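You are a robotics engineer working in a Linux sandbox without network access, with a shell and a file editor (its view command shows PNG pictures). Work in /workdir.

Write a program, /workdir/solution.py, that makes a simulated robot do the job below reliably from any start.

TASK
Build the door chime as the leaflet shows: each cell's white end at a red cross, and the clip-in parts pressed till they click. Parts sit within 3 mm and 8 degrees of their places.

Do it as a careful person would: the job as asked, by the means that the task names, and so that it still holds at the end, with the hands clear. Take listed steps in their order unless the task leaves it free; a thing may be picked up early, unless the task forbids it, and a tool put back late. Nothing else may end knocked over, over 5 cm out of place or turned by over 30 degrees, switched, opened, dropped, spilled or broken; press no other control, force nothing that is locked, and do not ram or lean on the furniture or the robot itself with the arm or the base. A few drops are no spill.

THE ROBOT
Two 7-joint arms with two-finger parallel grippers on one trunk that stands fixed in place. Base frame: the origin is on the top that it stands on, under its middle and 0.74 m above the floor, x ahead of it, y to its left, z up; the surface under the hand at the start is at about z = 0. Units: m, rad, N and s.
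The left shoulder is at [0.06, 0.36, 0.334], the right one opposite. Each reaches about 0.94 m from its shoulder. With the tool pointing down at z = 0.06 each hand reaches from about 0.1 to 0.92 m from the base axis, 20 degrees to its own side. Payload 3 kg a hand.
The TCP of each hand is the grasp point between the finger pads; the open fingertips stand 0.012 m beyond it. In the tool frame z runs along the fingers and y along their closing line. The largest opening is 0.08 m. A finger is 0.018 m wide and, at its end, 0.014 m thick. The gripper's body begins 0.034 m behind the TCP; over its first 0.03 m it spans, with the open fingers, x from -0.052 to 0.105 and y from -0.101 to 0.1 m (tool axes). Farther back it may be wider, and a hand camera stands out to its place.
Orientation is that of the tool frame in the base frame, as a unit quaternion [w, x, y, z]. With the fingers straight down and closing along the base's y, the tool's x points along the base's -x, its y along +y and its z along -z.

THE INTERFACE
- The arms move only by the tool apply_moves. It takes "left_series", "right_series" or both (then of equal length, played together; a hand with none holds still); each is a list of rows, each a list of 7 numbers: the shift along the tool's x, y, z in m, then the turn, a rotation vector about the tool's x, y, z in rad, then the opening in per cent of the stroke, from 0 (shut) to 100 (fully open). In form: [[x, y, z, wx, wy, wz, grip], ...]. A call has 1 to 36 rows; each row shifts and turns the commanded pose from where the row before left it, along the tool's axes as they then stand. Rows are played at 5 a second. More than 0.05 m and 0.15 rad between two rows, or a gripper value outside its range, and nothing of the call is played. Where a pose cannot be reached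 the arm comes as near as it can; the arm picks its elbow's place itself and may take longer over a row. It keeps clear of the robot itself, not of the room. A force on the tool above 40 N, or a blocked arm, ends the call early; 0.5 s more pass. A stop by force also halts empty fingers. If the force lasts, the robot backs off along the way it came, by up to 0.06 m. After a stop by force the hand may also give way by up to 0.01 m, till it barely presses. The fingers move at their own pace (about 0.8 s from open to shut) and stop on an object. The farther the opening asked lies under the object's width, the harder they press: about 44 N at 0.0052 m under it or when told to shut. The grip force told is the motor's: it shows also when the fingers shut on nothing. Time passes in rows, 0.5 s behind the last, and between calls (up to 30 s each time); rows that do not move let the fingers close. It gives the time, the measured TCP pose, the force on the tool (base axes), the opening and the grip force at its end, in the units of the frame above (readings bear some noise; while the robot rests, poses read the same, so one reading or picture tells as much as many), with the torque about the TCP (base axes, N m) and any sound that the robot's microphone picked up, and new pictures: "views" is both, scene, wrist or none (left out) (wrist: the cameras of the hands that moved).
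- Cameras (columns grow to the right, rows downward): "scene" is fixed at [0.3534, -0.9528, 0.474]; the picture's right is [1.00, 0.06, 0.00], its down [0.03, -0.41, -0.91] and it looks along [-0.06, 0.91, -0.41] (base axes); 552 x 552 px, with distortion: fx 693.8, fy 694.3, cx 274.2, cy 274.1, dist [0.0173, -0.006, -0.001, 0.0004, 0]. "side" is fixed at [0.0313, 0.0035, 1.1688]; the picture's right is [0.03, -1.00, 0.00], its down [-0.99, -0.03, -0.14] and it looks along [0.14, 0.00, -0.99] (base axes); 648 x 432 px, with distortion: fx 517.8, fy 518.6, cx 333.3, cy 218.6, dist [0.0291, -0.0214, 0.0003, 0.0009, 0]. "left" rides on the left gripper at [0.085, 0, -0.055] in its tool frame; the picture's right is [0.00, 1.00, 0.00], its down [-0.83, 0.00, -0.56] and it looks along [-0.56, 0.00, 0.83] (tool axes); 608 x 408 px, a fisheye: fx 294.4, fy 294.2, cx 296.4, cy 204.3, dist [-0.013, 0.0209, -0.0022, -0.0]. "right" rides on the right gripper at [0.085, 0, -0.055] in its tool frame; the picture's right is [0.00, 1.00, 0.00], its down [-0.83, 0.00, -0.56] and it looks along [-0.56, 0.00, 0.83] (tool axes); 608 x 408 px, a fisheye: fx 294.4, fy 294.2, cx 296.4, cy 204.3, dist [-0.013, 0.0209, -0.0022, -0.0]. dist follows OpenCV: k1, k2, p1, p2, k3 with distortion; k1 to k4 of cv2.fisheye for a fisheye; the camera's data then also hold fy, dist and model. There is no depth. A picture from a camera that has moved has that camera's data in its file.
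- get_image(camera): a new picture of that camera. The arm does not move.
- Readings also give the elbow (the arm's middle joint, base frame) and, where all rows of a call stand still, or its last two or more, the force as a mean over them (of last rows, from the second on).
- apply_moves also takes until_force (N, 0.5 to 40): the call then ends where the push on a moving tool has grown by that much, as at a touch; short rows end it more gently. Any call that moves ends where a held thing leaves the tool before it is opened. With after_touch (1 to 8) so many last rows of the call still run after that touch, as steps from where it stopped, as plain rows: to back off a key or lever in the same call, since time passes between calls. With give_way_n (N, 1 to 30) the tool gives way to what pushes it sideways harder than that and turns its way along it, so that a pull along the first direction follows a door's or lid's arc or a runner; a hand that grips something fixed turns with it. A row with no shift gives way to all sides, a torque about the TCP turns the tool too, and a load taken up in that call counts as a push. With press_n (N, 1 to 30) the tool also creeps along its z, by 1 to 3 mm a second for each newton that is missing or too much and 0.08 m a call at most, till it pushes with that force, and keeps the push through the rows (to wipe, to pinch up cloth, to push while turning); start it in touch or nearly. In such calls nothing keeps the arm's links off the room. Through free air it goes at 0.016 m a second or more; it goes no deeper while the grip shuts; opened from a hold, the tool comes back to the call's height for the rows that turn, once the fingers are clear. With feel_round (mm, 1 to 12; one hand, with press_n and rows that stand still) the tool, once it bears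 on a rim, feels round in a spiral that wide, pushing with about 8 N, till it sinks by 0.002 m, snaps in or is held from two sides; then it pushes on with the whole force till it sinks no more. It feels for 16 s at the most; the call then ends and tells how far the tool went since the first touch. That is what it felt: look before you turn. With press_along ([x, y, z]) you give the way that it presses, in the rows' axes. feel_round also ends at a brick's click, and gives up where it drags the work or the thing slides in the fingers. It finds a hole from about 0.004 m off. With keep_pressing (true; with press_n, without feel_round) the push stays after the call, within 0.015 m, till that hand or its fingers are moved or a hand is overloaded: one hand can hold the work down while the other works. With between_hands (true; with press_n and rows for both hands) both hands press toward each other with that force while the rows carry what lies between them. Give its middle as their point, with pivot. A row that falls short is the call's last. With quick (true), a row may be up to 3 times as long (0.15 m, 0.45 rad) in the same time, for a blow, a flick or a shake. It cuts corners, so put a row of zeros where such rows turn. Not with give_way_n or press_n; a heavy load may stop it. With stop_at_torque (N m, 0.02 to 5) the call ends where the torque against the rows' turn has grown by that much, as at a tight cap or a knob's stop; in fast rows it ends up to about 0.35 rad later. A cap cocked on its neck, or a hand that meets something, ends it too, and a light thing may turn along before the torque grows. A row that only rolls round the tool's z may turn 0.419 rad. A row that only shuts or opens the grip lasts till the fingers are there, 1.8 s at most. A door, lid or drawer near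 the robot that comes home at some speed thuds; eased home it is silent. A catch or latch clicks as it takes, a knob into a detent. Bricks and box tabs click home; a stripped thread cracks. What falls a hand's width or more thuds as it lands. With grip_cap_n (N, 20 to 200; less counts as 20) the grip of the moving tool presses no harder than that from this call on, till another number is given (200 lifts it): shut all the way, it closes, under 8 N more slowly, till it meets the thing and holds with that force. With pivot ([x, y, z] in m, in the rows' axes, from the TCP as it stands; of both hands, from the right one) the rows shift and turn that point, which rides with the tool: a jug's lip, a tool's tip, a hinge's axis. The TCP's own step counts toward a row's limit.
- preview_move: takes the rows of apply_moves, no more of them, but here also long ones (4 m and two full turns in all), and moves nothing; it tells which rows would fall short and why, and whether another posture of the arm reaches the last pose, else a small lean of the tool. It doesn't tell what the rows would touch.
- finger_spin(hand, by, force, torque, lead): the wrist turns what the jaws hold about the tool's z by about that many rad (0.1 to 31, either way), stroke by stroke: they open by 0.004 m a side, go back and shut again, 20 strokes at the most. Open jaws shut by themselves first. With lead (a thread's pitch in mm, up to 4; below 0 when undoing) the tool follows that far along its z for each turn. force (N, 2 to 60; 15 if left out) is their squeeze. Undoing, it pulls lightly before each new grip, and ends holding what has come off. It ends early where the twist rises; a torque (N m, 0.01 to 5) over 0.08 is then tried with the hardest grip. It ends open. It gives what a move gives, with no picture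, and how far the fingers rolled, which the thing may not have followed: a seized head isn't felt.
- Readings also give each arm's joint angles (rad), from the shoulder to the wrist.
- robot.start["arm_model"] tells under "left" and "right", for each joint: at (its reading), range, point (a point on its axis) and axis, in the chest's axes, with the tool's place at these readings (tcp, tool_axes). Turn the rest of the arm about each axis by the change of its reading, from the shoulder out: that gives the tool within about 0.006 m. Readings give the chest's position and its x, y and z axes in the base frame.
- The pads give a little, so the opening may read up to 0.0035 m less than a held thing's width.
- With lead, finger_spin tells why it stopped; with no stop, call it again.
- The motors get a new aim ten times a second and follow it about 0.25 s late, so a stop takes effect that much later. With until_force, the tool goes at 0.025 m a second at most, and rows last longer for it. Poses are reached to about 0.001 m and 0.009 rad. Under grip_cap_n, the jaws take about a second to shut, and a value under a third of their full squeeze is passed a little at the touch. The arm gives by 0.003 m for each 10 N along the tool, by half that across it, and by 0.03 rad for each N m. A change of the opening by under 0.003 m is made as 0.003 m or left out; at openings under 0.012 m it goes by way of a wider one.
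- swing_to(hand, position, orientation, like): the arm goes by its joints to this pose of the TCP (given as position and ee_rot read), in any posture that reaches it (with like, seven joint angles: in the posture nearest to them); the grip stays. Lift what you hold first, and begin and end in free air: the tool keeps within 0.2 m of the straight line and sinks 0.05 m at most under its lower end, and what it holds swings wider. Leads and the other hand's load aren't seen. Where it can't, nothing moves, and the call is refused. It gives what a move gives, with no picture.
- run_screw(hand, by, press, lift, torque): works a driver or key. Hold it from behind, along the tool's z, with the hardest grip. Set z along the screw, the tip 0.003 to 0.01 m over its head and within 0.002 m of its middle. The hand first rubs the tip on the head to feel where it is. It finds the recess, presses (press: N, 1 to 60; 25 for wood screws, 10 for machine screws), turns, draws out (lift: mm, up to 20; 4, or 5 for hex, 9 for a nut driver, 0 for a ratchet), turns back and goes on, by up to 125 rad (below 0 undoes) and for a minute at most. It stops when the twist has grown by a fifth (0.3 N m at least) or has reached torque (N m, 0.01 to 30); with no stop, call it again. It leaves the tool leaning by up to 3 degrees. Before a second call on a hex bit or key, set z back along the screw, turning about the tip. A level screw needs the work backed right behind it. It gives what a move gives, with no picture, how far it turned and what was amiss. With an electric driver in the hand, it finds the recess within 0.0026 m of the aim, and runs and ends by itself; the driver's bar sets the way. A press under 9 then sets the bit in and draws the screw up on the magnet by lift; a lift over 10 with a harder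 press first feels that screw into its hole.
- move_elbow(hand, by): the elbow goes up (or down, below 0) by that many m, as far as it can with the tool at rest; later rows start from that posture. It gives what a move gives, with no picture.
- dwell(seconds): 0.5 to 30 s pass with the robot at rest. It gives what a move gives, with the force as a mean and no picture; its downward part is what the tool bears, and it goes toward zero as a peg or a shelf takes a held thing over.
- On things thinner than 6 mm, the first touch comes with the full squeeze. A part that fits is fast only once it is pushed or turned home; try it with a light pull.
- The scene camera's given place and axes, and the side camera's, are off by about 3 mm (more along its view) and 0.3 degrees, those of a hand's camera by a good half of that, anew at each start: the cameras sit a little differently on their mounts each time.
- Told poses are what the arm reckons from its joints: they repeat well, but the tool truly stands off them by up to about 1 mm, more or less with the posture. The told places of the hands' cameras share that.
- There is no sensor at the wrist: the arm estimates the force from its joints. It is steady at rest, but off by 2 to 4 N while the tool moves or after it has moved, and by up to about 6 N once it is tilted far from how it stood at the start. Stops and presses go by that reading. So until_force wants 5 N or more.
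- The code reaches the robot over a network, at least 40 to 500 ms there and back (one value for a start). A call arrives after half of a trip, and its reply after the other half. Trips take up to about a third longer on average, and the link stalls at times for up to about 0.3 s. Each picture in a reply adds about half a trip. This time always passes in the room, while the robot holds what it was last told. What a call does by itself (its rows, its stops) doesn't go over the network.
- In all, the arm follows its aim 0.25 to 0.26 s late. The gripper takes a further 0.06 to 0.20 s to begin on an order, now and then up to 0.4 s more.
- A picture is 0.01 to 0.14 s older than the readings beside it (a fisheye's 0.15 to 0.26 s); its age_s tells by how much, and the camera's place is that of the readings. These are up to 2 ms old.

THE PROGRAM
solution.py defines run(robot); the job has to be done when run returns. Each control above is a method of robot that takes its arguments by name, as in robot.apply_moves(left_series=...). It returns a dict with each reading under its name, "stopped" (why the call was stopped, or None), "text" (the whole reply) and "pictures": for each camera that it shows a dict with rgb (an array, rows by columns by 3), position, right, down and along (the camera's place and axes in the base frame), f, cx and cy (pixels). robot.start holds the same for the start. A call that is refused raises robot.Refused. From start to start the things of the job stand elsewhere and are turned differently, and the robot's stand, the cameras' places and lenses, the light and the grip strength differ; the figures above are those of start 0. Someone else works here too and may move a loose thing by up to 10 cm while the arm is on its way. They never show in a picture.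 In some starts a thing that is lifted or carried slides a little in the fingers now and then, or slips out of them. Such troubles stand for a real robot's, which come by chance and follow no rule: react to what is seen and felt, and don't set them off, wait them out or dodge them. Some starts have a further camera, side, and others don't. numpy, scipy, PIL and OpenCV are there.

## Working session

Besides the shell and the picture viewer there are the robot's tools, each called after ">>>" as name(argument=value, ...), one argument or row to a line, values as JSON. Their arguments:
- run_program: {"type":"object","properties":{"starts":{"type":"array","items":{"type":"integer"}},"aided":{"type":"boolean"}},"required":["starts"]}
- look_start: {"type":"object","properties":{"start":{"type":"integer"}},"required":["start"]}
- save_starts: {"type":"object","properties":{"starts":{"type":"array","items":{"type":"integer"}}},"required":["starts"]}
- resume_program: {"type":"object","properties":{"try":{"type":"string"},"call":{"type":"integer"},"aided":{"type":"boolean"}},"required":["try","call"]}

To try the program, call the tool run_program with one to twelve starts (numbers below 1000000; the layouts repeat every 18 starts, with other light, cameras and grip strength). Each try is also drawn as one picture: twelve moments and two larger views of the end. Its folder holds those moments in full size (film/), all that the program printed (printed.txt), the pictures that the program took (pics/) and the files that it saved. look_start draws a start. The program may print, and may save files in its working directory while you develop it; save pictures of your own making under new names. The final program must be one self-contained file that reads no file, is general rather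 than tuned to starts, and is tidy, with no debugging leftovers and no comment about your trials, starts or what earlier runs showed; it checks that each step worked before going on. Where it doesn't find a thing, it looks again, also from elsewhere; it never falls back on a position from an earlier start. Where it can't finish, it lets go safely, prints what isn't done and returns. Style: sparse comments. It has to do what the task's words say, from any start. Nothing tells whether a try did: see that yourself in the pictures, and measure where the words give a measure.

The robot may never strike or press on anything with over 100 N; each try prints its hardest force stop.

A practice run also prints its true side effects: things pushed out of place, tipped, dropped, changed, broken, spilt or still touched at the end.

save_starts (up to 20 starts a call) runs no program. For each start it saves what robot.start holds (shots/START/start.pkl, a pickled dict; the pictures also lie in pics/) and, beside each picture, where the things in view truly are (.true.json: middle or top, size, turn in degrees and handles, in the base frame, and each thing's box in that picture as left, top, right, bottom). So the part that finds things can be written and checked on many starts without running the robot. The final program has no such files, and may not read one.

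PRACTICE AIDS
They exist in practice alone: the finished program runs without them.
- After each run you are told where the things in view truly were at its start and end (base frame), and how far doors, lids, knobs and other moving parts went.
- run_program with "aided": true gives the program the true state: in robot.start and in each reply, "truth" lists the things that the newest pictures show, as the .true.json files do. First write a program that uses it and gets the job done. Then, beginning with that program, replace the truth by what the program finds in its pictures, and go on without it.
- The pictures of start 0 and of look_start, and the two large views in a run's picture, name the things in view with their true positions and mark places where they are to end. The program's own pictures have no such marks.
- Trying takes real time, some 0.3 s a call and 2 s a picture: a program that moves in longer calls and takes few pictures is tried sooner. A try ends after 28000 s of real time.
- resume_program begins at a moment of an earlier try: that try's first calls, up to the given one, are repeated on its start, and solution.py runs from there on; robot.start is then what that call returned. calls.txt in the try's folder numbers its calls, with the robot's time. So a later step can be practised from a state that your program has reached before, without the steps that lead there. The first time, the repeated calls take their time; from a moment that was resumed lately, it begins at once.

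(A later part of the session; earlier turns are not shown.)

View /workdir/v/l3s.png

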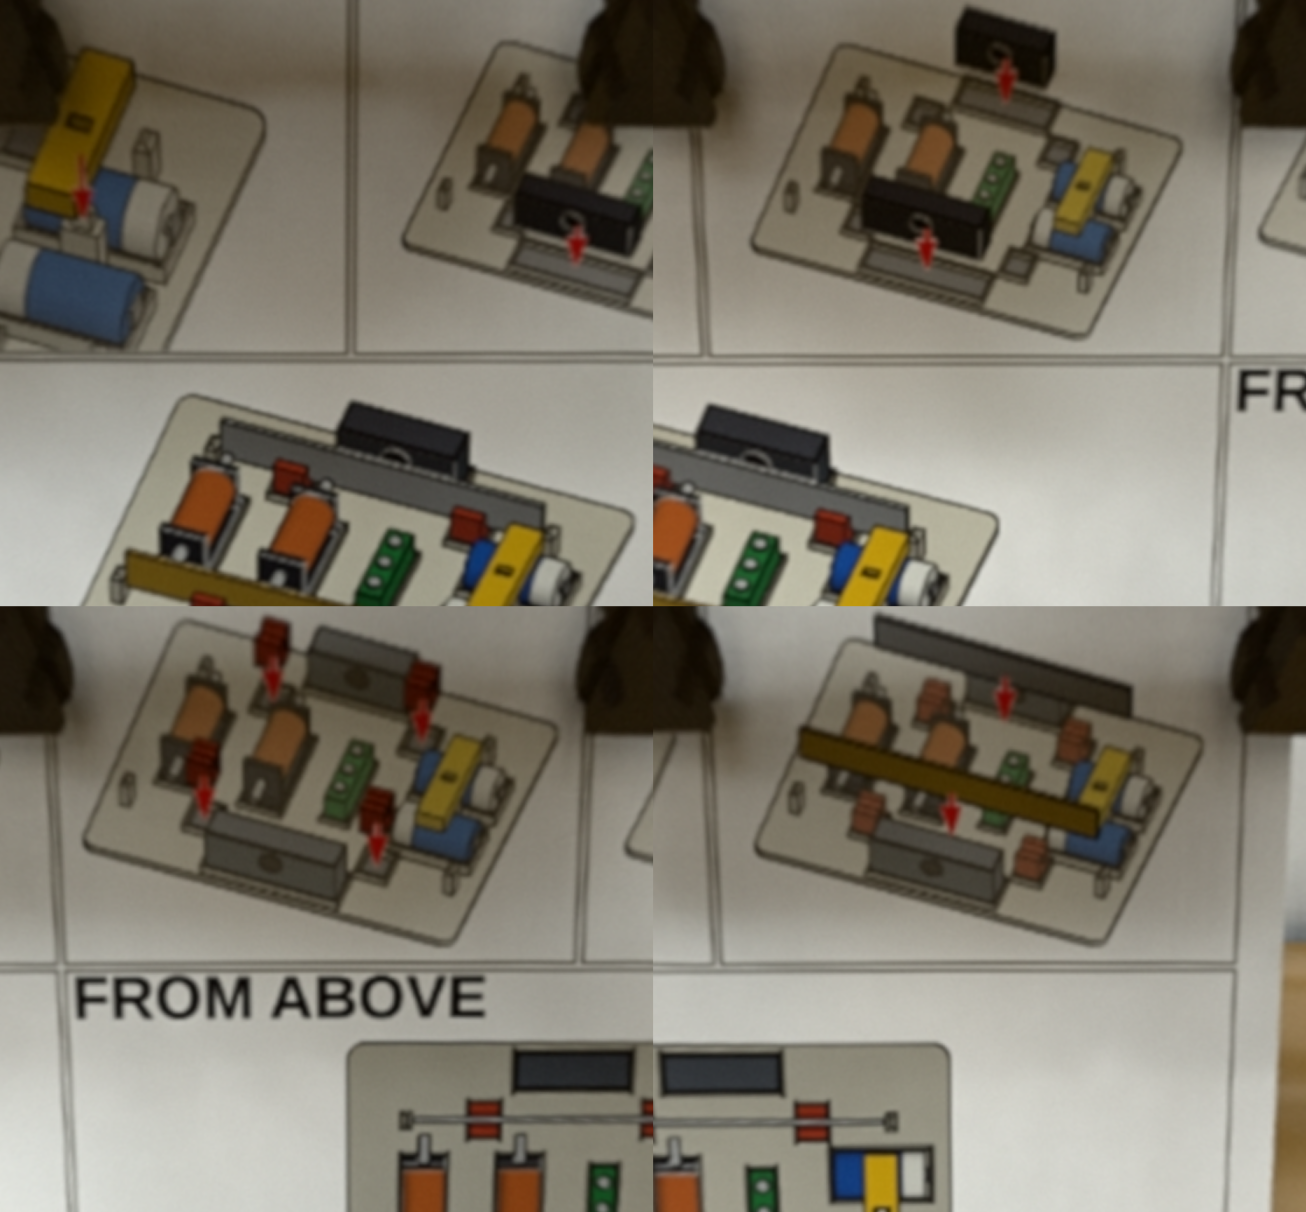

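View /workdir/v/p0.png

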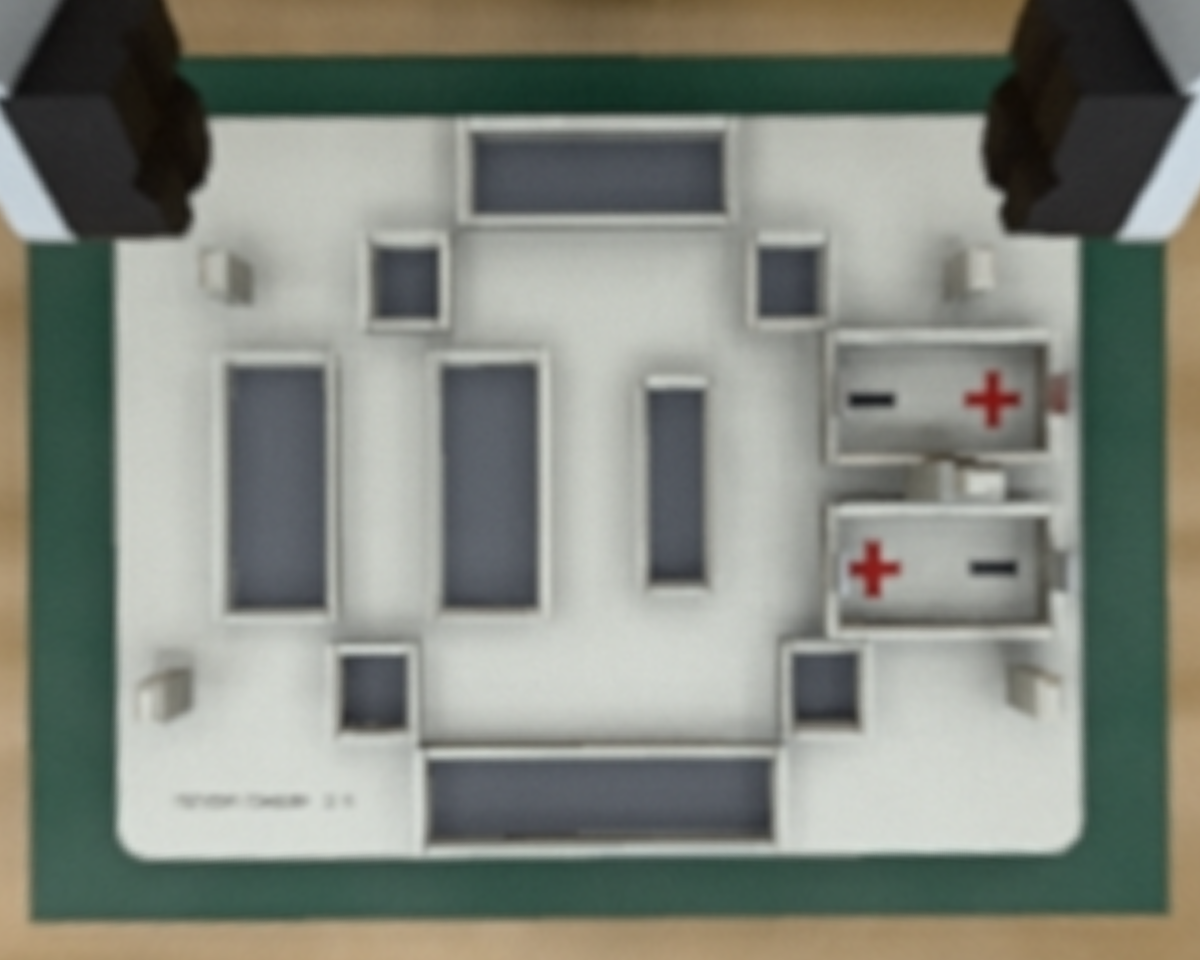

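View /workdir/v/p1.png

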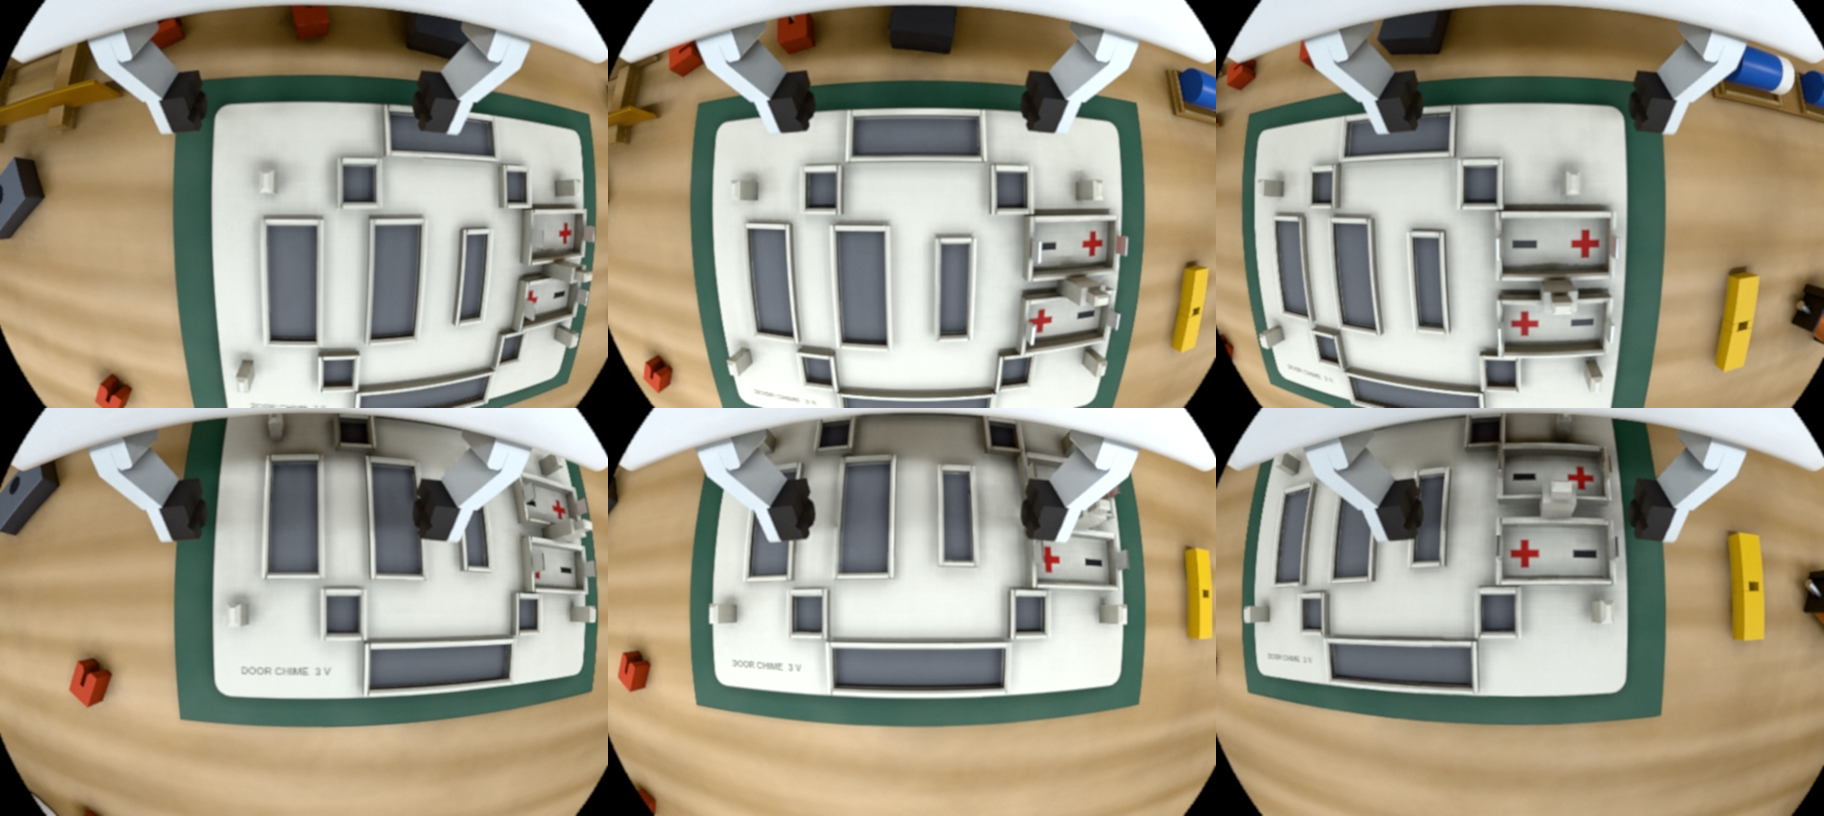

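View /workdir/v/p2.png

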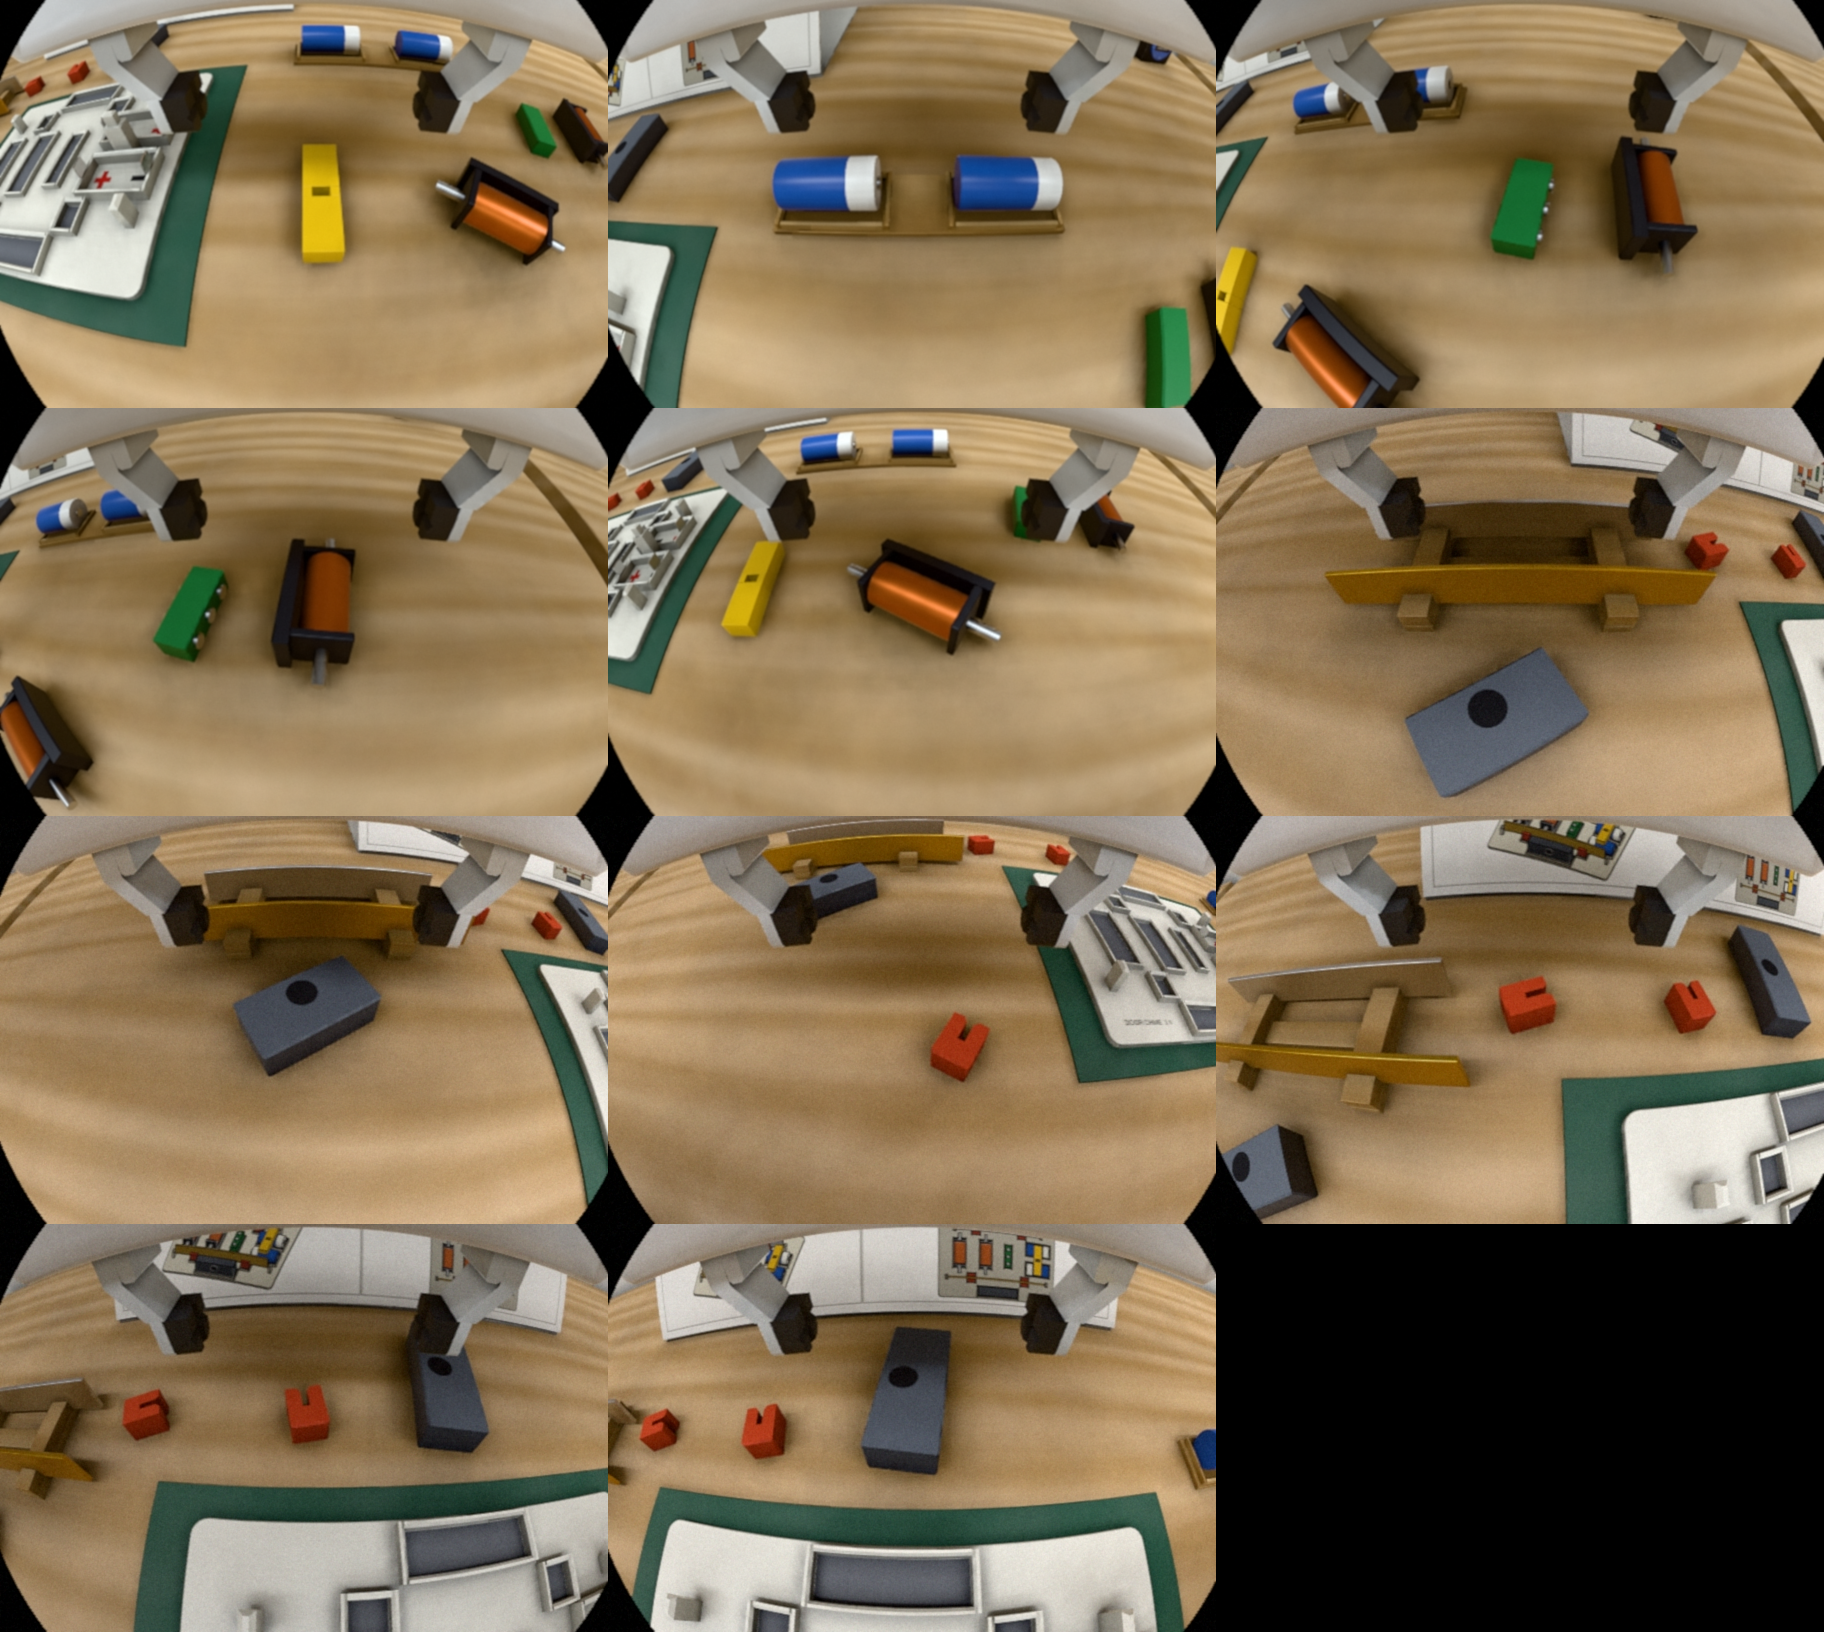

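```bash
cd /workdir; cat > kin0.py <<'E'
import numpy as np, pickle,glob
from lib0 import *
A=[0,0,0,0.0825,-0.0825,0,0.088]; D=[0.334,0,0.316,0,0.384,0,0]; AL=np.array([0,-1,1,1,-1,1,1])*np.pi/2
def fk(q,side,tl=0.207):
    T=np.eye(4); T[:3,3]=[0.06,0.36*side,0]
    for a,d,al,t in zip(A,D,AL,q):
        M=np.eye(4); M[:3,:3]=Rx(al)@Rz(t); M[:3,3]=[a,-np.sin(al)*d,np.cos(al)*d]; T=T@M
    return T[:3,3]+T[:3,2]*tl,T[:3,:3]
import re
for l in open('runs/003_start3/printed.txt'):
    m=re.match(r'move (\w+) \[(.*?)\] err mm \[(.*?)\].* q (\[.*?\])',l)
    if not m: continue
    side=1 if m[1]=='left' else -1
    p=np.array(m[2].split(),float)+np.array(m[3].split(),float)/1000; r=np.array(eval(m[4]))
    s=-side
    q=[s*r[0],r[1],s*r[2],-r[3],s*r[4],np.pi-r[5],s*r[6]]
    P,R=fk(q,side); print(m[1],np.round((P-p)*1000,1),np.round(R[:,0],2),np.round(R[:,2],2))
E
python3 kin0.py | awk 'NR%2==0'
python3 -c "
from vis import *
ims=[]
for s in range(12):
    d=pickle.load(open(f'shots/{s}/start.pkl','rb'))
    ims.append(d['pictures']['left']['rgb'][255:375,120:480])
save('v/f.png',np.vstack([np.hstack(ims[i:i+4]) for i in (0,4,8)]))
"
```

```text
right [ 0.2 -0.8 -0.5] [ 0.87 -0.    0.5 ] [ 0.5   0.   -0.87]
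right [-0.  -0.6 -0. ] [0.87 0.   0.5 ] [ 0.5  -0.   -0.87]
right [ 0.1 -0.1 -0.1] [ 0.87 -0.    0.5 ] [ 0.5   0.   -0.87]
right [-0.3  0.4 -0.7] [0.87 0.   0.5 ] [ 0.5   0.01 -0.87]
right [-0.3  0.8  0.1] [0.87 0.01 0.5 ] [ 0.5  -0.   -0.87]
right [ 0.4 -0.4  0.4] [ 0.87 -0.01  0.5 ] [ 0.5  -0.   -0.87]
right [-0.1 -0.2  0.3] [0.86 0.   0.5 ] [ 0.5  -0.   -0.86]
right [-0.3  0.2 -0.1] [ 0.83  0.   -0.56] [-0.56 -0.   -0.83]
right [ 0.   0.4 -0.3] [ 0.83 -0.   -0.56] [-0.56 -0.   -0.83]
right [-0.1  0.1 -0.2] [ 0.83  0.   -0.56] [-0.56  0.   -0.83]
right [0.1 0.4 0.4] [ 0.83  0.   -0.56] [-0.56 -0.   -0.83]
right [ 0.1 -0.2  0.2] [ 1. -0.  0.] [ 0.  0. -1.]
right [-0.5  0.4 -0.4] [ 1.  0. -0.] [-0.  0. -1.]
right [-0.   0.   0.2] [ 1. -0.  0.] [ 0. -0. -1.]
left [-0.5 -0.5  0.1] [ 1.   -0.   -0.01] [-0.01  0.   -1.  ]
left [-0.1 -0.3  0.1] [1. 0. 0.] [ 0.  0. -1.]
left [0.4 0.2 0.2] [1. 0. 0.] [ 0. -0. -1.]
```

>>> save_starts(
  starts=[18,19,20,21,22,23,24,25,26,27,28,29,30,31,32,33,34,35,1000,54321],
)

```text
shots/18: start.pkl, pics/000_scene.true.json, pics/000_right.true.json, pics/000_left.true.json, pics/000_side.true.json
shots/19: start.pkl, pics/000_scene.true.json, pics/000_right.true.json, pics/000_left.true.json, pics/000_side.true.json
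shots/20: start.pkl, pics/000_scene.true.json, pics/000_right.true.json, pics/000_left.true.json, pics/000_side.true.json
shots/21: start.pkl, pics/000_scene.true.json, pics/000_right.true.json, pics/000_left.true.json, pics/000_side.true.json
shots/22: start.pkl, pics/000_scene.true.json, pics/000_right.true.json, pics/000_left.true.json, pics/000_side.true.json
shots/23: start.pkl, pics/000_scene.true.json, pics/000_right.true.json, pics/000_left.true.json, pics/000_side.true.json
shots/24: start.pkl, pics/000_scene.true.json, pics/000_right.true.json, pics/000_left.true.json, pics/000_side.true.json
shots/25: start.pkl, pics/000_scene.true.json, pics/000_right.true.json, pics/000_left.true.json, pics/000_side.true.json
shots/26: start.pkl, pics/000_scene.true.json, pics/000_right.true.json, pics/000_left.true.json, pics/000_side.true.json
shots/27: start.pkl, pics/000_scene.true.json, pics/000_right.true.json, pics/000_left.true.json, pics/000_side.true.json
shots/28: start.pkl, pics/000_scene.true.json, pics/000_right.true.json, pics/000_left.true.json, pics/000_side.true.json
shots/29: start.pkl, pics/000_scene.true.json, pics/000_right.true.json, pics/000_left.true.json, pics/000_side.true.json
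shots/30: start.pkl, pics/000_scene.true.json, pics/000_right.true.json, pics/000_left.true.json, pics/000_side.true.json
shots/31: start.pkl, pics/000_scene.true.json, pics/000_right.true.json, pics/000_left.true.json, pics/000_side.true.json
shots/32: start.pkl, pics/000_scene.true.json, pics/000_right.true.json, pics/000_left.true.json, pics/000_side.true.json
shots/33: start.pkl, pics/000_scene.true.json, pics/000_right.true.json, pics/000_left.true.json, pics/000_side.true.json
shots/34: start.pkl, pics/000_scene.true.json, pics/000_right.true.json, pics/000_left.true.json, pics/000_side.true.json
shots/35: start.pkl, pics/000_scene.true.json, pics/000_right.true.json, pics/000_left.true.json, pics/000_side.true.json
shots/1000: start.pkl, pics/000_scene.true.json, pics/000_right.true.json, pics/000_left.true.json, pics/000_side.true.json
shots/54321: start.pkl, pics/000_scene.true.json, pics/000_right.true.json, pics/000_left.true.json, pics/000_side.true.json
```

```bash
cd /workdir; python3 -c "
from truth import *
import pickle
for s in list(range(18,36))+[1000,54321]:
    a={(t['name'],tuple(t['centre']),t['yaw']) for t in things(s)}; b={(t['name'],tuple(t['centre']),t['yaw']) for t in things(s%18)}
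    d=pickle.load(open(f'shots/{s}/start.pkl','rb'))
    print(s,len(a),len(a&b),list(d['pictures']),d['left_position'],d['pictures']['left']['f'])
"
```

```text
18 15 15 ['scene', 'right', 'left', 'side'] [0.5101, 0.3491, 0.3006] 294.4
19 16 16 ['scene', 'right', 'left', 'side'] [0.3874, 0.453, 0.2415] 294.4
20 16 15 ['scene', 'right', 'left', 'side'] [0.6333, 0.1184, 0.3006] 294.4
21 16 16 ['scene', 'right', 'left', 'side'] [0.574, 0.3478, 0.2404] 294.4
22 16 16 ['scene', 'right', 'left', 'side'] [0.5234, 0.1994, 0.2568] 294.4
23 16 16 ['scene', 'right', 'left', 'side'] [0.4777, 0.4723, 0.3131] 294.4
24 16 15 ['scene', 'right', 'left', 'side'] [0.5333, 0.3932, 0.2762] 294.4
25 16 16 ['scene', 'right', 'left', 'side'] [0.6461, 0.2474, 0.301] 294.4
26 16 15 ['scene', 'right', 'left', 'side'] [0.5693, 0.1306, 0.3389] 294.4
27 15 15 ['scene', 'right', 'left', 'side'] [0.5341, 0.3089, 0.33] 294.4
28 16 16 ['scene', 'right', 'left', 'side'] [0.6083, 0.235, 0.3213] 294.4
29 16 16 ['scene', 'right', 'left', 'side'] [0.6231, 0.2016, 0.3407] 294.4
30 16 16 ['scene', 'right', 'left', 'side'] [0.568, 0.1823, 0.2939] 294.4
31 16 16 ['scene', 'right', 'left', 'side'] [0.5951, 0.2305, 0.3433] 294.4
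32 16 16 ['scene', 'right', 'left', 'side'] [0.5283, 0.4463, 0.2862] 294.4
33 16 16 ['scene', 'right', 'left', 'side'] [0.5527, 0.3883, 0.3226] 294.4
34 16 15 ['scene', 'right', 'left', 'side'] [0.5186, 0.3523, 0.2672] 294.4
35 16 16 ['scene', 'right', 'left', 'side'] [0.5184, 0.2441, 0.2829] 294.4
1000 16 15 ['scene', 'right', 'left', 'side'] [0.5885, 0.2087, 0.2875] 294.4
54321 16 16 ['scene', 'right', 'left', 'side'] [0.5399, 0.2883, 0.3162] 294.4
```

View /workdir/v/f.png

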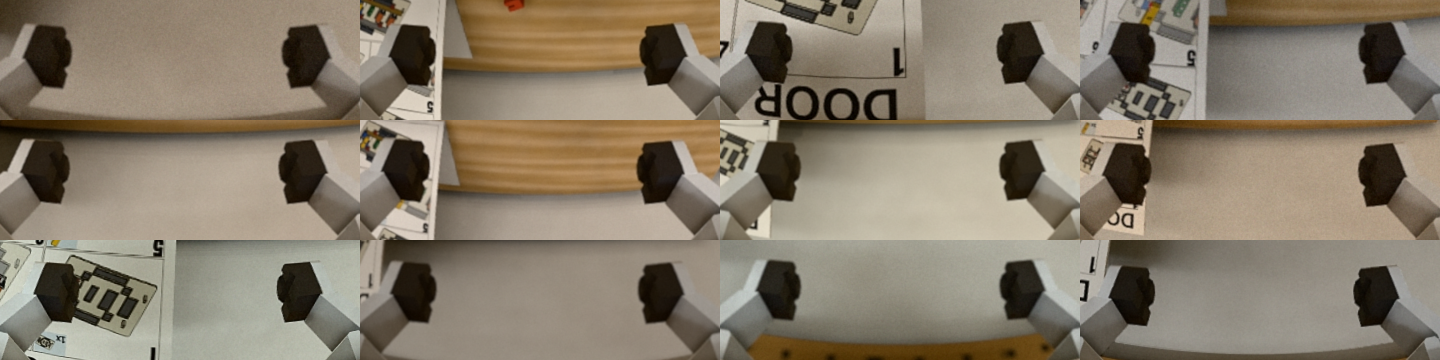

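```bash
cd /workdir; cat lib0.py > solution.py; cat >> solution.py <<'E'
def run(robot):
    b=B(robot)
    h='right'
    b.move(h,[0.45,-0.55,0.25],DOWN)
    for i in range(3):
        r=robot.apply_moves(right_series=[[0,0,0,0,0,0,100]]); print('still',r['right_position'],r['right_ee_rot'],r['clock'])
    for d in [0.0003]*4+[-0.0003]*4+[0.001,0.001,-0.001,-0.001,0.01,-0.01,0.04,-0.04]:
        r=robot.apply_moves(right_series=[[d,0,0,0,0,0,100]]); print('dx',d,r['right_position'],r['right_ee_rot'],r['clock'])
        if abs(d)>0.005:
            r=robot.dwell(seconds=1); print('   dwell',r['right_position'],r['right_ee_rot'],r['clock'])
    b.last=r
    print(robot.preview_move(right_series=[[0,0,0.2,0,0,0,100],[0.2,0.1,0,0,0,0,100],[0.1,0.1,0,0,0,0,100]]))
    # photos of right hand by the left one
    b.move(h,[0.40,-0.12,0.22],DOWN)
    b.move('left',[0.40,0.3,0.3],DOWN)
    cam=np.array([0.40,0.17,0.28])
    R=Rx(np.radians(-90))@Rz(np.radians(-90))@Ry(np.radians(34))@DOWN
    print(R)
    r=robot.swing_to(hand='left',position=list(cam-R@CAM),orientation=R2quat(R)); b.last=r; print(r['text'])
    b.pic('left','hand')
    b.move(h,[0.40,-0.08,0.22],Rz(np.radians(90))@DOWN); b.pic('left','hand')
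    b.move(h,[0.40,-0.08,0.22],Rz(np.radians(90))@DOWN,g=25); b.move(h,[0.40,0.0,0.27]);b.pic('left','hand')
    b.move(h,[0.40,-0.12,0.22],DOWN)
    b.move(h,[0.45,-0.56,0.15],DOWN)
    for ax,a,z0 in [(Ry,0,.03),(Ry,-15,.05),(Ry,-20,.05),(Ry,-25,.06),(Ry,-30,.06),(Ry,-40,.08),(Ry,-50,.1),(Ry,45,.04),(Ry,55,.05),(Ry,60,.05),(Ry,65,.05),(Ry,70,.06),(Ry,80,.08),(Ry,90,.1),(Rx,20,.05),(Rx,30,.06),(Rx,45,.08)]:
        R=ax(np.radians(a))@DOWN
        x=0.45 if a<=0 or ax is Rx else 0.36
        b.move(h,[x,-0.56,0.15],R)
        b.move(h,[x,-0.56,z0],R)
        r=b.move(h,[x,-0.56,0.0],R,step=0.003,until_force=6)
        print('PROBE',ax.__name__,a,r['right_position'],r['right_ft_force'],r['right_ft_torque'],r['stopped'])
        p,R=b.pose(h); b.move(h,p+[0,0,0.08],R)
    print(r['text'])
E
```

```text
(no output)
```

>>> run_program(
  starts=[3],
)

```text
start 3: the program ran to its end; ended at 166 s after 104 calls; force stops 1, the hardest at 40 N; side effects: none; picture: runs/005_start3/film.png
truly, at the start (base frame, m): long tone bar middle [0.45, 0.305, 0.019], turned -90.0 degrees; short tone bar middle [0.5, 0.305, 0.019], turned -90.0 degrees; chime cell middle [0.472, -0.197, 0.017], turned 180.0 degrees; chime cell middle [0.472, -0.283, 0.017], turned 180.0 degrees; bar mount middle [0.127, 0.261, 0.008], turned -29.0 degrees; bar mount middle [0.491, 0.091, 0.008], turned -169.0 degrees; bar mount middle [0.253, 0.226, 0.008], turned 150.0 degrees; bar mount middle [0.491, 0.181, 0.008], turned 109.0 degrees; long resonator middle [0.516, 0.013, 0.01], turned 173.0 degrees; short resonator middle [0.387, 0.312, 0.01], turned 122.0 degrees; striker coil middle [0.379, -0.423, 0.012], turned -95.0 degrees; striker coil middle [0.295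, -0.282, 0.012], turned 150.0 degrees; terminal block middle [0.376, -0.36, 0.007], turned -102.0 degrees; cell strap middle [0.309, -0.184, 0.006], turned -89.0 degrees; door chime leaflet middle [0.696, 0.052, 0.133], turned -90.0 degrees; chime back plate middle [0.345, 0.02, 0.022], turned -90.0 degrees
truly, at the end (base frame, m): long tone bar middle [0.45, 0.305, 0.019], turned -90.0 degrees; short tone bar middle [0.5, 0.305, 0.019], turned -90.0 degrees; chime cell middle [0.472, -0.197, 0.017], turned 180.0 degrees; chime cell middle [0.472, -0.283, 0.017], turned 180.0 degrees; bar mount middle [0.127, 0.261, 0.008], turned -29.0 degrees; bar mount middle [0.491, 0.091, 0.008], turned -169.0 degrees; bar mount middle [0.253, 0.226, 0.008], turned 150.0 degrees; bar mount middle [0.491, 0.181, 0.008], turned 109.0 degrees; long resonator middle [0.516, 0.013, 0.01], turned 173.0 degrees; short resonator middle [0.387, 0.312, 0.01], turned 122.0 degrees; striker coil middle [0.379, -0.423, 0.012], turned -95.0 degrees; striker coil middle [0.295, -0.282, 0.012], turned 150.0 degrees; terminal block middle [0.376, -0.36, 0.007], turned -102.0 degrees; cell strap middle [0.309, -0.184, 0.006], turned -89.0 degrees; tape measure middle [0.72, -0.56, 0.033], turned -75.0 degrees; chime back plate middle [0.345, 0.02, 0.022], turned -90.0 degrees
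l got t 158.0
PROBE Rx 30 [0.4505, -0.5606, 0.023] [-0.3, 2.1, 3.1] [-0.37, -0.14, -0.16] stopped in row 14 (right hand): the force on the tool changed by as much as was asked; the commanded pose now lies on the row's line, as far along as the tool got
move right [ 0.4505 -0.5606  0.103 ] err mm [-0.7  0.8  0.3] deg [-0.11  0.    0.  ] F [-0.3, 1.1, 1.1] w 0.0199 q [-0.501, 0.265, -0.099, 2.374, 0.579, 0.909, -1.058] None t 159.0
move right [ 0.45 -0.56  0.15] err mm [-0.2 -0.8 -0.6] deg [ 0.28 -0.26  0.02] F [-2.0, 1.5, 0.8] w 0.0199 q [-0.592, 0.278, -0.11, 2.244, 0.635, 1.271, -1.107] None t 160.0
move right [ 0.45 -0.56  0.08] err mm [ 0.4 -0.4  0.1] deg [ 0.03 -0.04  0.11] F [-1.7, 1.4, 1.7] w 0.0199 q [-0.592, 0.438, -0.093, 2.222, 0.684, 1.159, -1.192] None t 161.1
move right [ 0.45 -0.56  0.  ] err mm [ 0.   0.6 41.6] deg [-0.23 -0.04  0.11] F [-2.6, 1.8, 6.7] w 0.0199 q [-0.595, 0.531, -0.079, 2.197, 0.714, 1.1, -1.236] stopped in row 15 (right hand): the force on the tool passed its limit at 40 N (the readings are from after the stop); the commanded pose is now the measured one t 164.5
PROBE Rx 45 [0.45, -0.5594, 0.0416] [-2.6, 1.8, 6.7] [-0.93, -0.09, -0.26] stopped in row 15 (right hand): the force on the tool passed its limit at 40 N (the readings are from after the stop); the commanded pose is now the measured one
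move right [ 0.45   -0.5594  0.1216] err mm [-0.1 -0.8  0.2] deg [0. 0. 0.] F [-1.0, 0.0, 2.0] w 0.0199 q [-0.588, 0.335, -0.103, 2.244, 0.651, 1.216, -1.138] None t 165.6
clock: 164.5
left_position: [0.3999, 0.0767, 0.3201]
left_ee_rot: [0.332, 0.623, 0.625, -0.332]
left_ft_force: [-0.8, 0.6, 0.4]
left_ft_torque: [0.22, 0.14, 0.2]
left_width: 0.08
left_grip_force: 0.1
left_joint angles: [1.436, -0.691, -0.89, 2.761, 0.805, 0.405, -1.73]
left_elbow: [0.1019, 0.5291, 0.6109]
right_position: [0.45, -0.5594, 0.0416]
right_ee_rot: [0.0, -0.001, 0.925, 0.381]
right_ft_force: [-2.6, 1.8, 6.7]
right_ft_torque: [-0.93, -0.09, -0.26]
right_width: 0.0199
right_grip_force: 0.0
right_joint angles: [-0.595, 0.531, -0.079, 2.197, 0.714, 1.1, -1.236]
right_elbow: [0.2469, -0.4949, 0.565]
right joints allow a turn about the tool's z of: [3.491, -3.491]
chest position: [0.0001, 0.0, 0.3339]
chest axes: [[1.0, 0.0, 0.0], [0.0, 1.0, 0.0], [0.0, 0.0, 1.0]]
stops so far: 1, the hardest at 40 N
stopped in row 15 (right hand): the force on the tool passed its limit at 40 N (the readings are from after the stop); the commanded pose is now the measured one
```

```bash
cd /workdir; head -30 runs/005_start3/printed.txt | cut -c1-900; grep PROBE runs/005_start3/printed.txt | cut -c1-150; python3 -c "
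from vis import *
import glob
fs=sorted(glob.glob('runs/005_start3/p*.pkl'))
ims=[]
for f,y in zip(fs,(-0.12,-0.08,0)):
    cam=load(f); print(cam['position'],cam['along'])
    z=0.22 if y else 0.27
    s=0.32 if y else 0.16
    im=rect(cam,[0.40,y,z+s*0.3],[-1,0,0],[0,0,-1],s,s,s/640)
    for k in range(-20,21):
        x=int(320+k*0.02/s*640); cv2.line(im,(x,0),(x,12),(255,0,0)); v=int(320+192-k*0.02/s*640); cv2.line(im,(0,v),(12,v),(255,0,0))
    cv2.circle(im,(320,512),3,(255,0,0),-1)
    ims.append(im)
save('v/h.png',np.hstack(ims))
"
```

```text
move right [ 0.45 -0.55  0.25] err mm [0.3 1.1 0.7] deg [-0.11  0.11  0.  ] F [-1.0, 0.5, 0.2] w 0.08 q [-0.096, -0.241, -0.356, 2.55, -0.117, 0.822, -0.363] None t 3.2
still [0.4502, -0.5503, 0.2501] [-0.001, 0.0, 1.0, -0.001] 4.8
still [0.4502, -0.5503, 0.25] [-0.001, 0.0, 1.0, -0.001] 5.6
still [0.4502, -0.5503, 0.2501] [-0.001, 0.0, 1.0, -0.001] 6.4
dx 0.0003 [0.4491, -0.5505, 0.2503] [-0.001, 0.0, 1.0, -0.001] 7.2
dx 0.0003 [0.4492, -0.5505, 0.2503] [-0.001, 0.0, 1.0, -0.001] 8.1
dx 0.0003 [0.4492, -0.5505, 0.2503] [-0.001, 0.0, 1.0, -0.001] 8.9
dx 0.0003 [0.4492, -0.5505, 0.2503] [-0.001, 0.0, 1.0, -0.001] 9.7
dx -0.0003 [0.4492, -0.5505, 0.2503] [-0.001, 0.0, 1.0, -0.001] 10.5
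dx -0.0003 [0.4492, -0.5505, 0.2503] [-0.001, 0.0, 1.0, -0.001] 11.4
dx -0.0003 [0.4492, -0.5505, 0.2503] [-0.001, 0.0, 1.0, -0.001] 12.2
dx -0.0003 [0.4498, -0.5504, 0.25] [-0.001, 0.0, 1.0, -0.001] 13.0
dx 0.001 [0.4486, -0.5502, 0.2498] [-0.001, 0.0, 1.0, -0.001] 13.8
dx 0.001 [0.4475, -0.5501, 0.25] [-0.001, 0.0, 1.0, -0.001] 14.6
dx -0.001 [0.4487, -0.5502, 0.2501] [-0.001, 0.0, 1.0, -0.001] 15.5
dx -0.001 [0.4497, -0.5502, 0.25] [-0.001, 0.0, 1.0, -0.001] 16.3
dx 0.01 [0.44, -0.5497, 0.2506] [0.0, 0.0, 1.0, -0.001] 17.1
   dwell [0.4401, -0.5495, 0.2504] [-0.001, 0.0, 1.0, -0.001] 18.7
dx -0.01 [0.4495, -0.5499, 0.2504] [-0.001, 0.0, 1.0, 0.0] 19.5
   dwell [0.4493, -0.55, 0.2504] [-0.001, 0.0, 1.0, -0.001] 21.1
dx 0.04 [0.4092, -0.5498, 0.2502] [0.001, 0.0, 1.0, -0.001] 22.0
   dwell [0.4094, -0.5496, 0.2502] [-0.001, 0.0, 1.0, -0.001] 23.6
dx -0.04 [0.4497, -0.55, 0.2502] [-0.002, 0.0, 1.0, 0.0] 24.4
   dwell [0.4497, -0.5499, 0.2501] [-0.001, 0.0, 1.0, -0.001] 26.0
{'stopped': None, 'text': 'right hand would fall short: row 3 (row 3: joint 1, 3, 4 at its end (1 is at the shoulder); short by 0.13 m and 0.0 rad; no clear posture reaches the last pose from here)', 'right hand would fall short': 'row 3 (row 3: joint 1, 3, 4 at its end (1 is at the shoulder); short by 0.13 m and 0.0 rad; no clear posture reaches the last pose from here)', 'pictures': {}}
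move right [ 0.4  -0.12  0.22] err mm [-0.6  0.2  0.4] deg [-0.34  0.    0.  ] F [-0.2, -0.7, 1.4] w 0.08 q [0.319, -0.229, 0.305, 2.634, 0.094, 0.731, 0.548] None t 28.8
move left [0.4 0.3 0.3] err mm [ 0.1  0.1 -0.2] deg [ 0.   -0.34  0.  ] F [0.6, -0.6, 2.3] w 0.08 q [0.11, -0.609, 0.065, 2.74, 0.044, 1.005, 0.14] None t 30.2
[[-1.84083320e-16  1.00000000e+00 -1.24165767e-16]
 [ 5.59192903e-01  4.93038066e-32 -8.29037573e-01]
 [-8.29037573e-01 -2.22044605e-16 -5.59192903e-01]]
PROBE Ry 0 [0.4499, -0.56, 0.0123] [0.5, 0.8, 2.4] [-0.1, 0.12, 0.03] stopped in row 8 (right hand): the force on the tool changed by as much as was a
PROBE Ry -15 [0.4497, -0.5596, 0.0143] [1.2, -1.0, 0.9] [-0.01, 0.09, -0.09] stopped in row 14 (right hand): the force on the tool changed by as much 
PROBE Ry -20 [0.4495, -0.5609, 0.0147] [-0.8, -0.2, 0.7] [-0.14, -0.09, -0.2] stopped in row 14 (right hand): the force on the tool changed by as much
PROBE Ry -25 [0.4508, -0.5607, 0.015] [1.2, -1.7, 2.4] [0.01, 0.15, 0.0] stopped in row 18 (right hand): the force on the tool changed by as much as w
PROBE Ry -30 [0.4501, -0.5603, 0.0153] [-1.3, -0.1, 1.6] [-0.02, -0.08, 0.01] stopped in row 18 (right hand): the force on the tool changed by as much
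PROBE Ry -40 [0.4506, -0.56, 0.0233] [1.2, -1.4, 0.2] [0.0, 0.04, -0.06] stopped in row 22 (right hand): the force on the tool changed by as much as w
PROBE Ry -50 [0.4497, -0.5601, 0.0416] [-1.4, -2.7, 0.1] [0.15, -0.34, 0.06] stopped in row 21 (right hand): the force on the tool changed by as much 
PROBE Ry 45 [0.3598, -0.559, 0.0153] [-1.9, -0.2, 1.2] [-0.02, -0.16, -0.16] stopped in row 11 (right hand): the force on the tool changed by as much 
PROBE Ry 55 [0.3609, -0.56, 0.017] [-1.5, 0.3, 2.1] [-0.11, -0.2, -0.04] stopped in row 13 (right hand): the force on the tool changed by as much as w
PROBE Ry 60 [0.3596, -0.5599, 0.023] [-2.1, 0.2, 1.2] [-0.25, -0.22, -0.01] stopped in row 11 (right hand): the force on the tool changed by as much a
PROBE Ry 65 [0.3605, -0.5605, 0.0286] [-0.3, -0.7, 2.3] [-0.04, -0.23, -0.08] stopped in row 9 (right hand): the force on the tool changed by as much 
PROBE Ry 70 [0.3599, -0.5595, 0.0341] [-1.3, 0.5, 2.0] [-0.34, -0.16, 0.0] stopped in row 11 (right hand): the force on the tool changed by as much as
PROBE Ry 80 [0.3596, -0.5597, 0.0439] [-2.2, -1.2, 1.0] [-0.36, -0.15, -0.1] stopped in row 14 (right hand): the force on the tool changed by as much 
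PROBE Ry 90 [0.3603, -0.5603, 0.0522] [-1.8, -0.7, 0.9] [-0.32, -0.07, -0.18] stopped in row 19 (right hand): the force on the tool changed by as much
PROBE Rx 20 [0.4505, -0.5599, 0.02] [-0.1, 1.8, 3.0] [-0.44, 0.01, 0.02] stopped in row 12 (right hand): the force on the tool changed by as much as w
PROBE Rx 30 [0.4505, -0.5606, 0.023] [-0.3, 2.1, 3.1] [-0.37, -0.14, -0.16] stopped in row 14 (right hand): the force on the tool changed by as much a
PROBE Rx 45 [0.45, -0.5594, 0.0416] [-2.6, 1.8, 6.7] [-0.93, -0.09, -0.26] stopped in row 15 (right hand): the force on the tool passed its limit at 4
[0.3992 0.1702 0.2797] [ 0.0024 -1.      0.0031]
[0.399  0.1703 0.2797] [ 0.0025 -1.      0.0026]
[0.399  0.1704 0.2797] [ 0.0026 -1.      0.0027]
```

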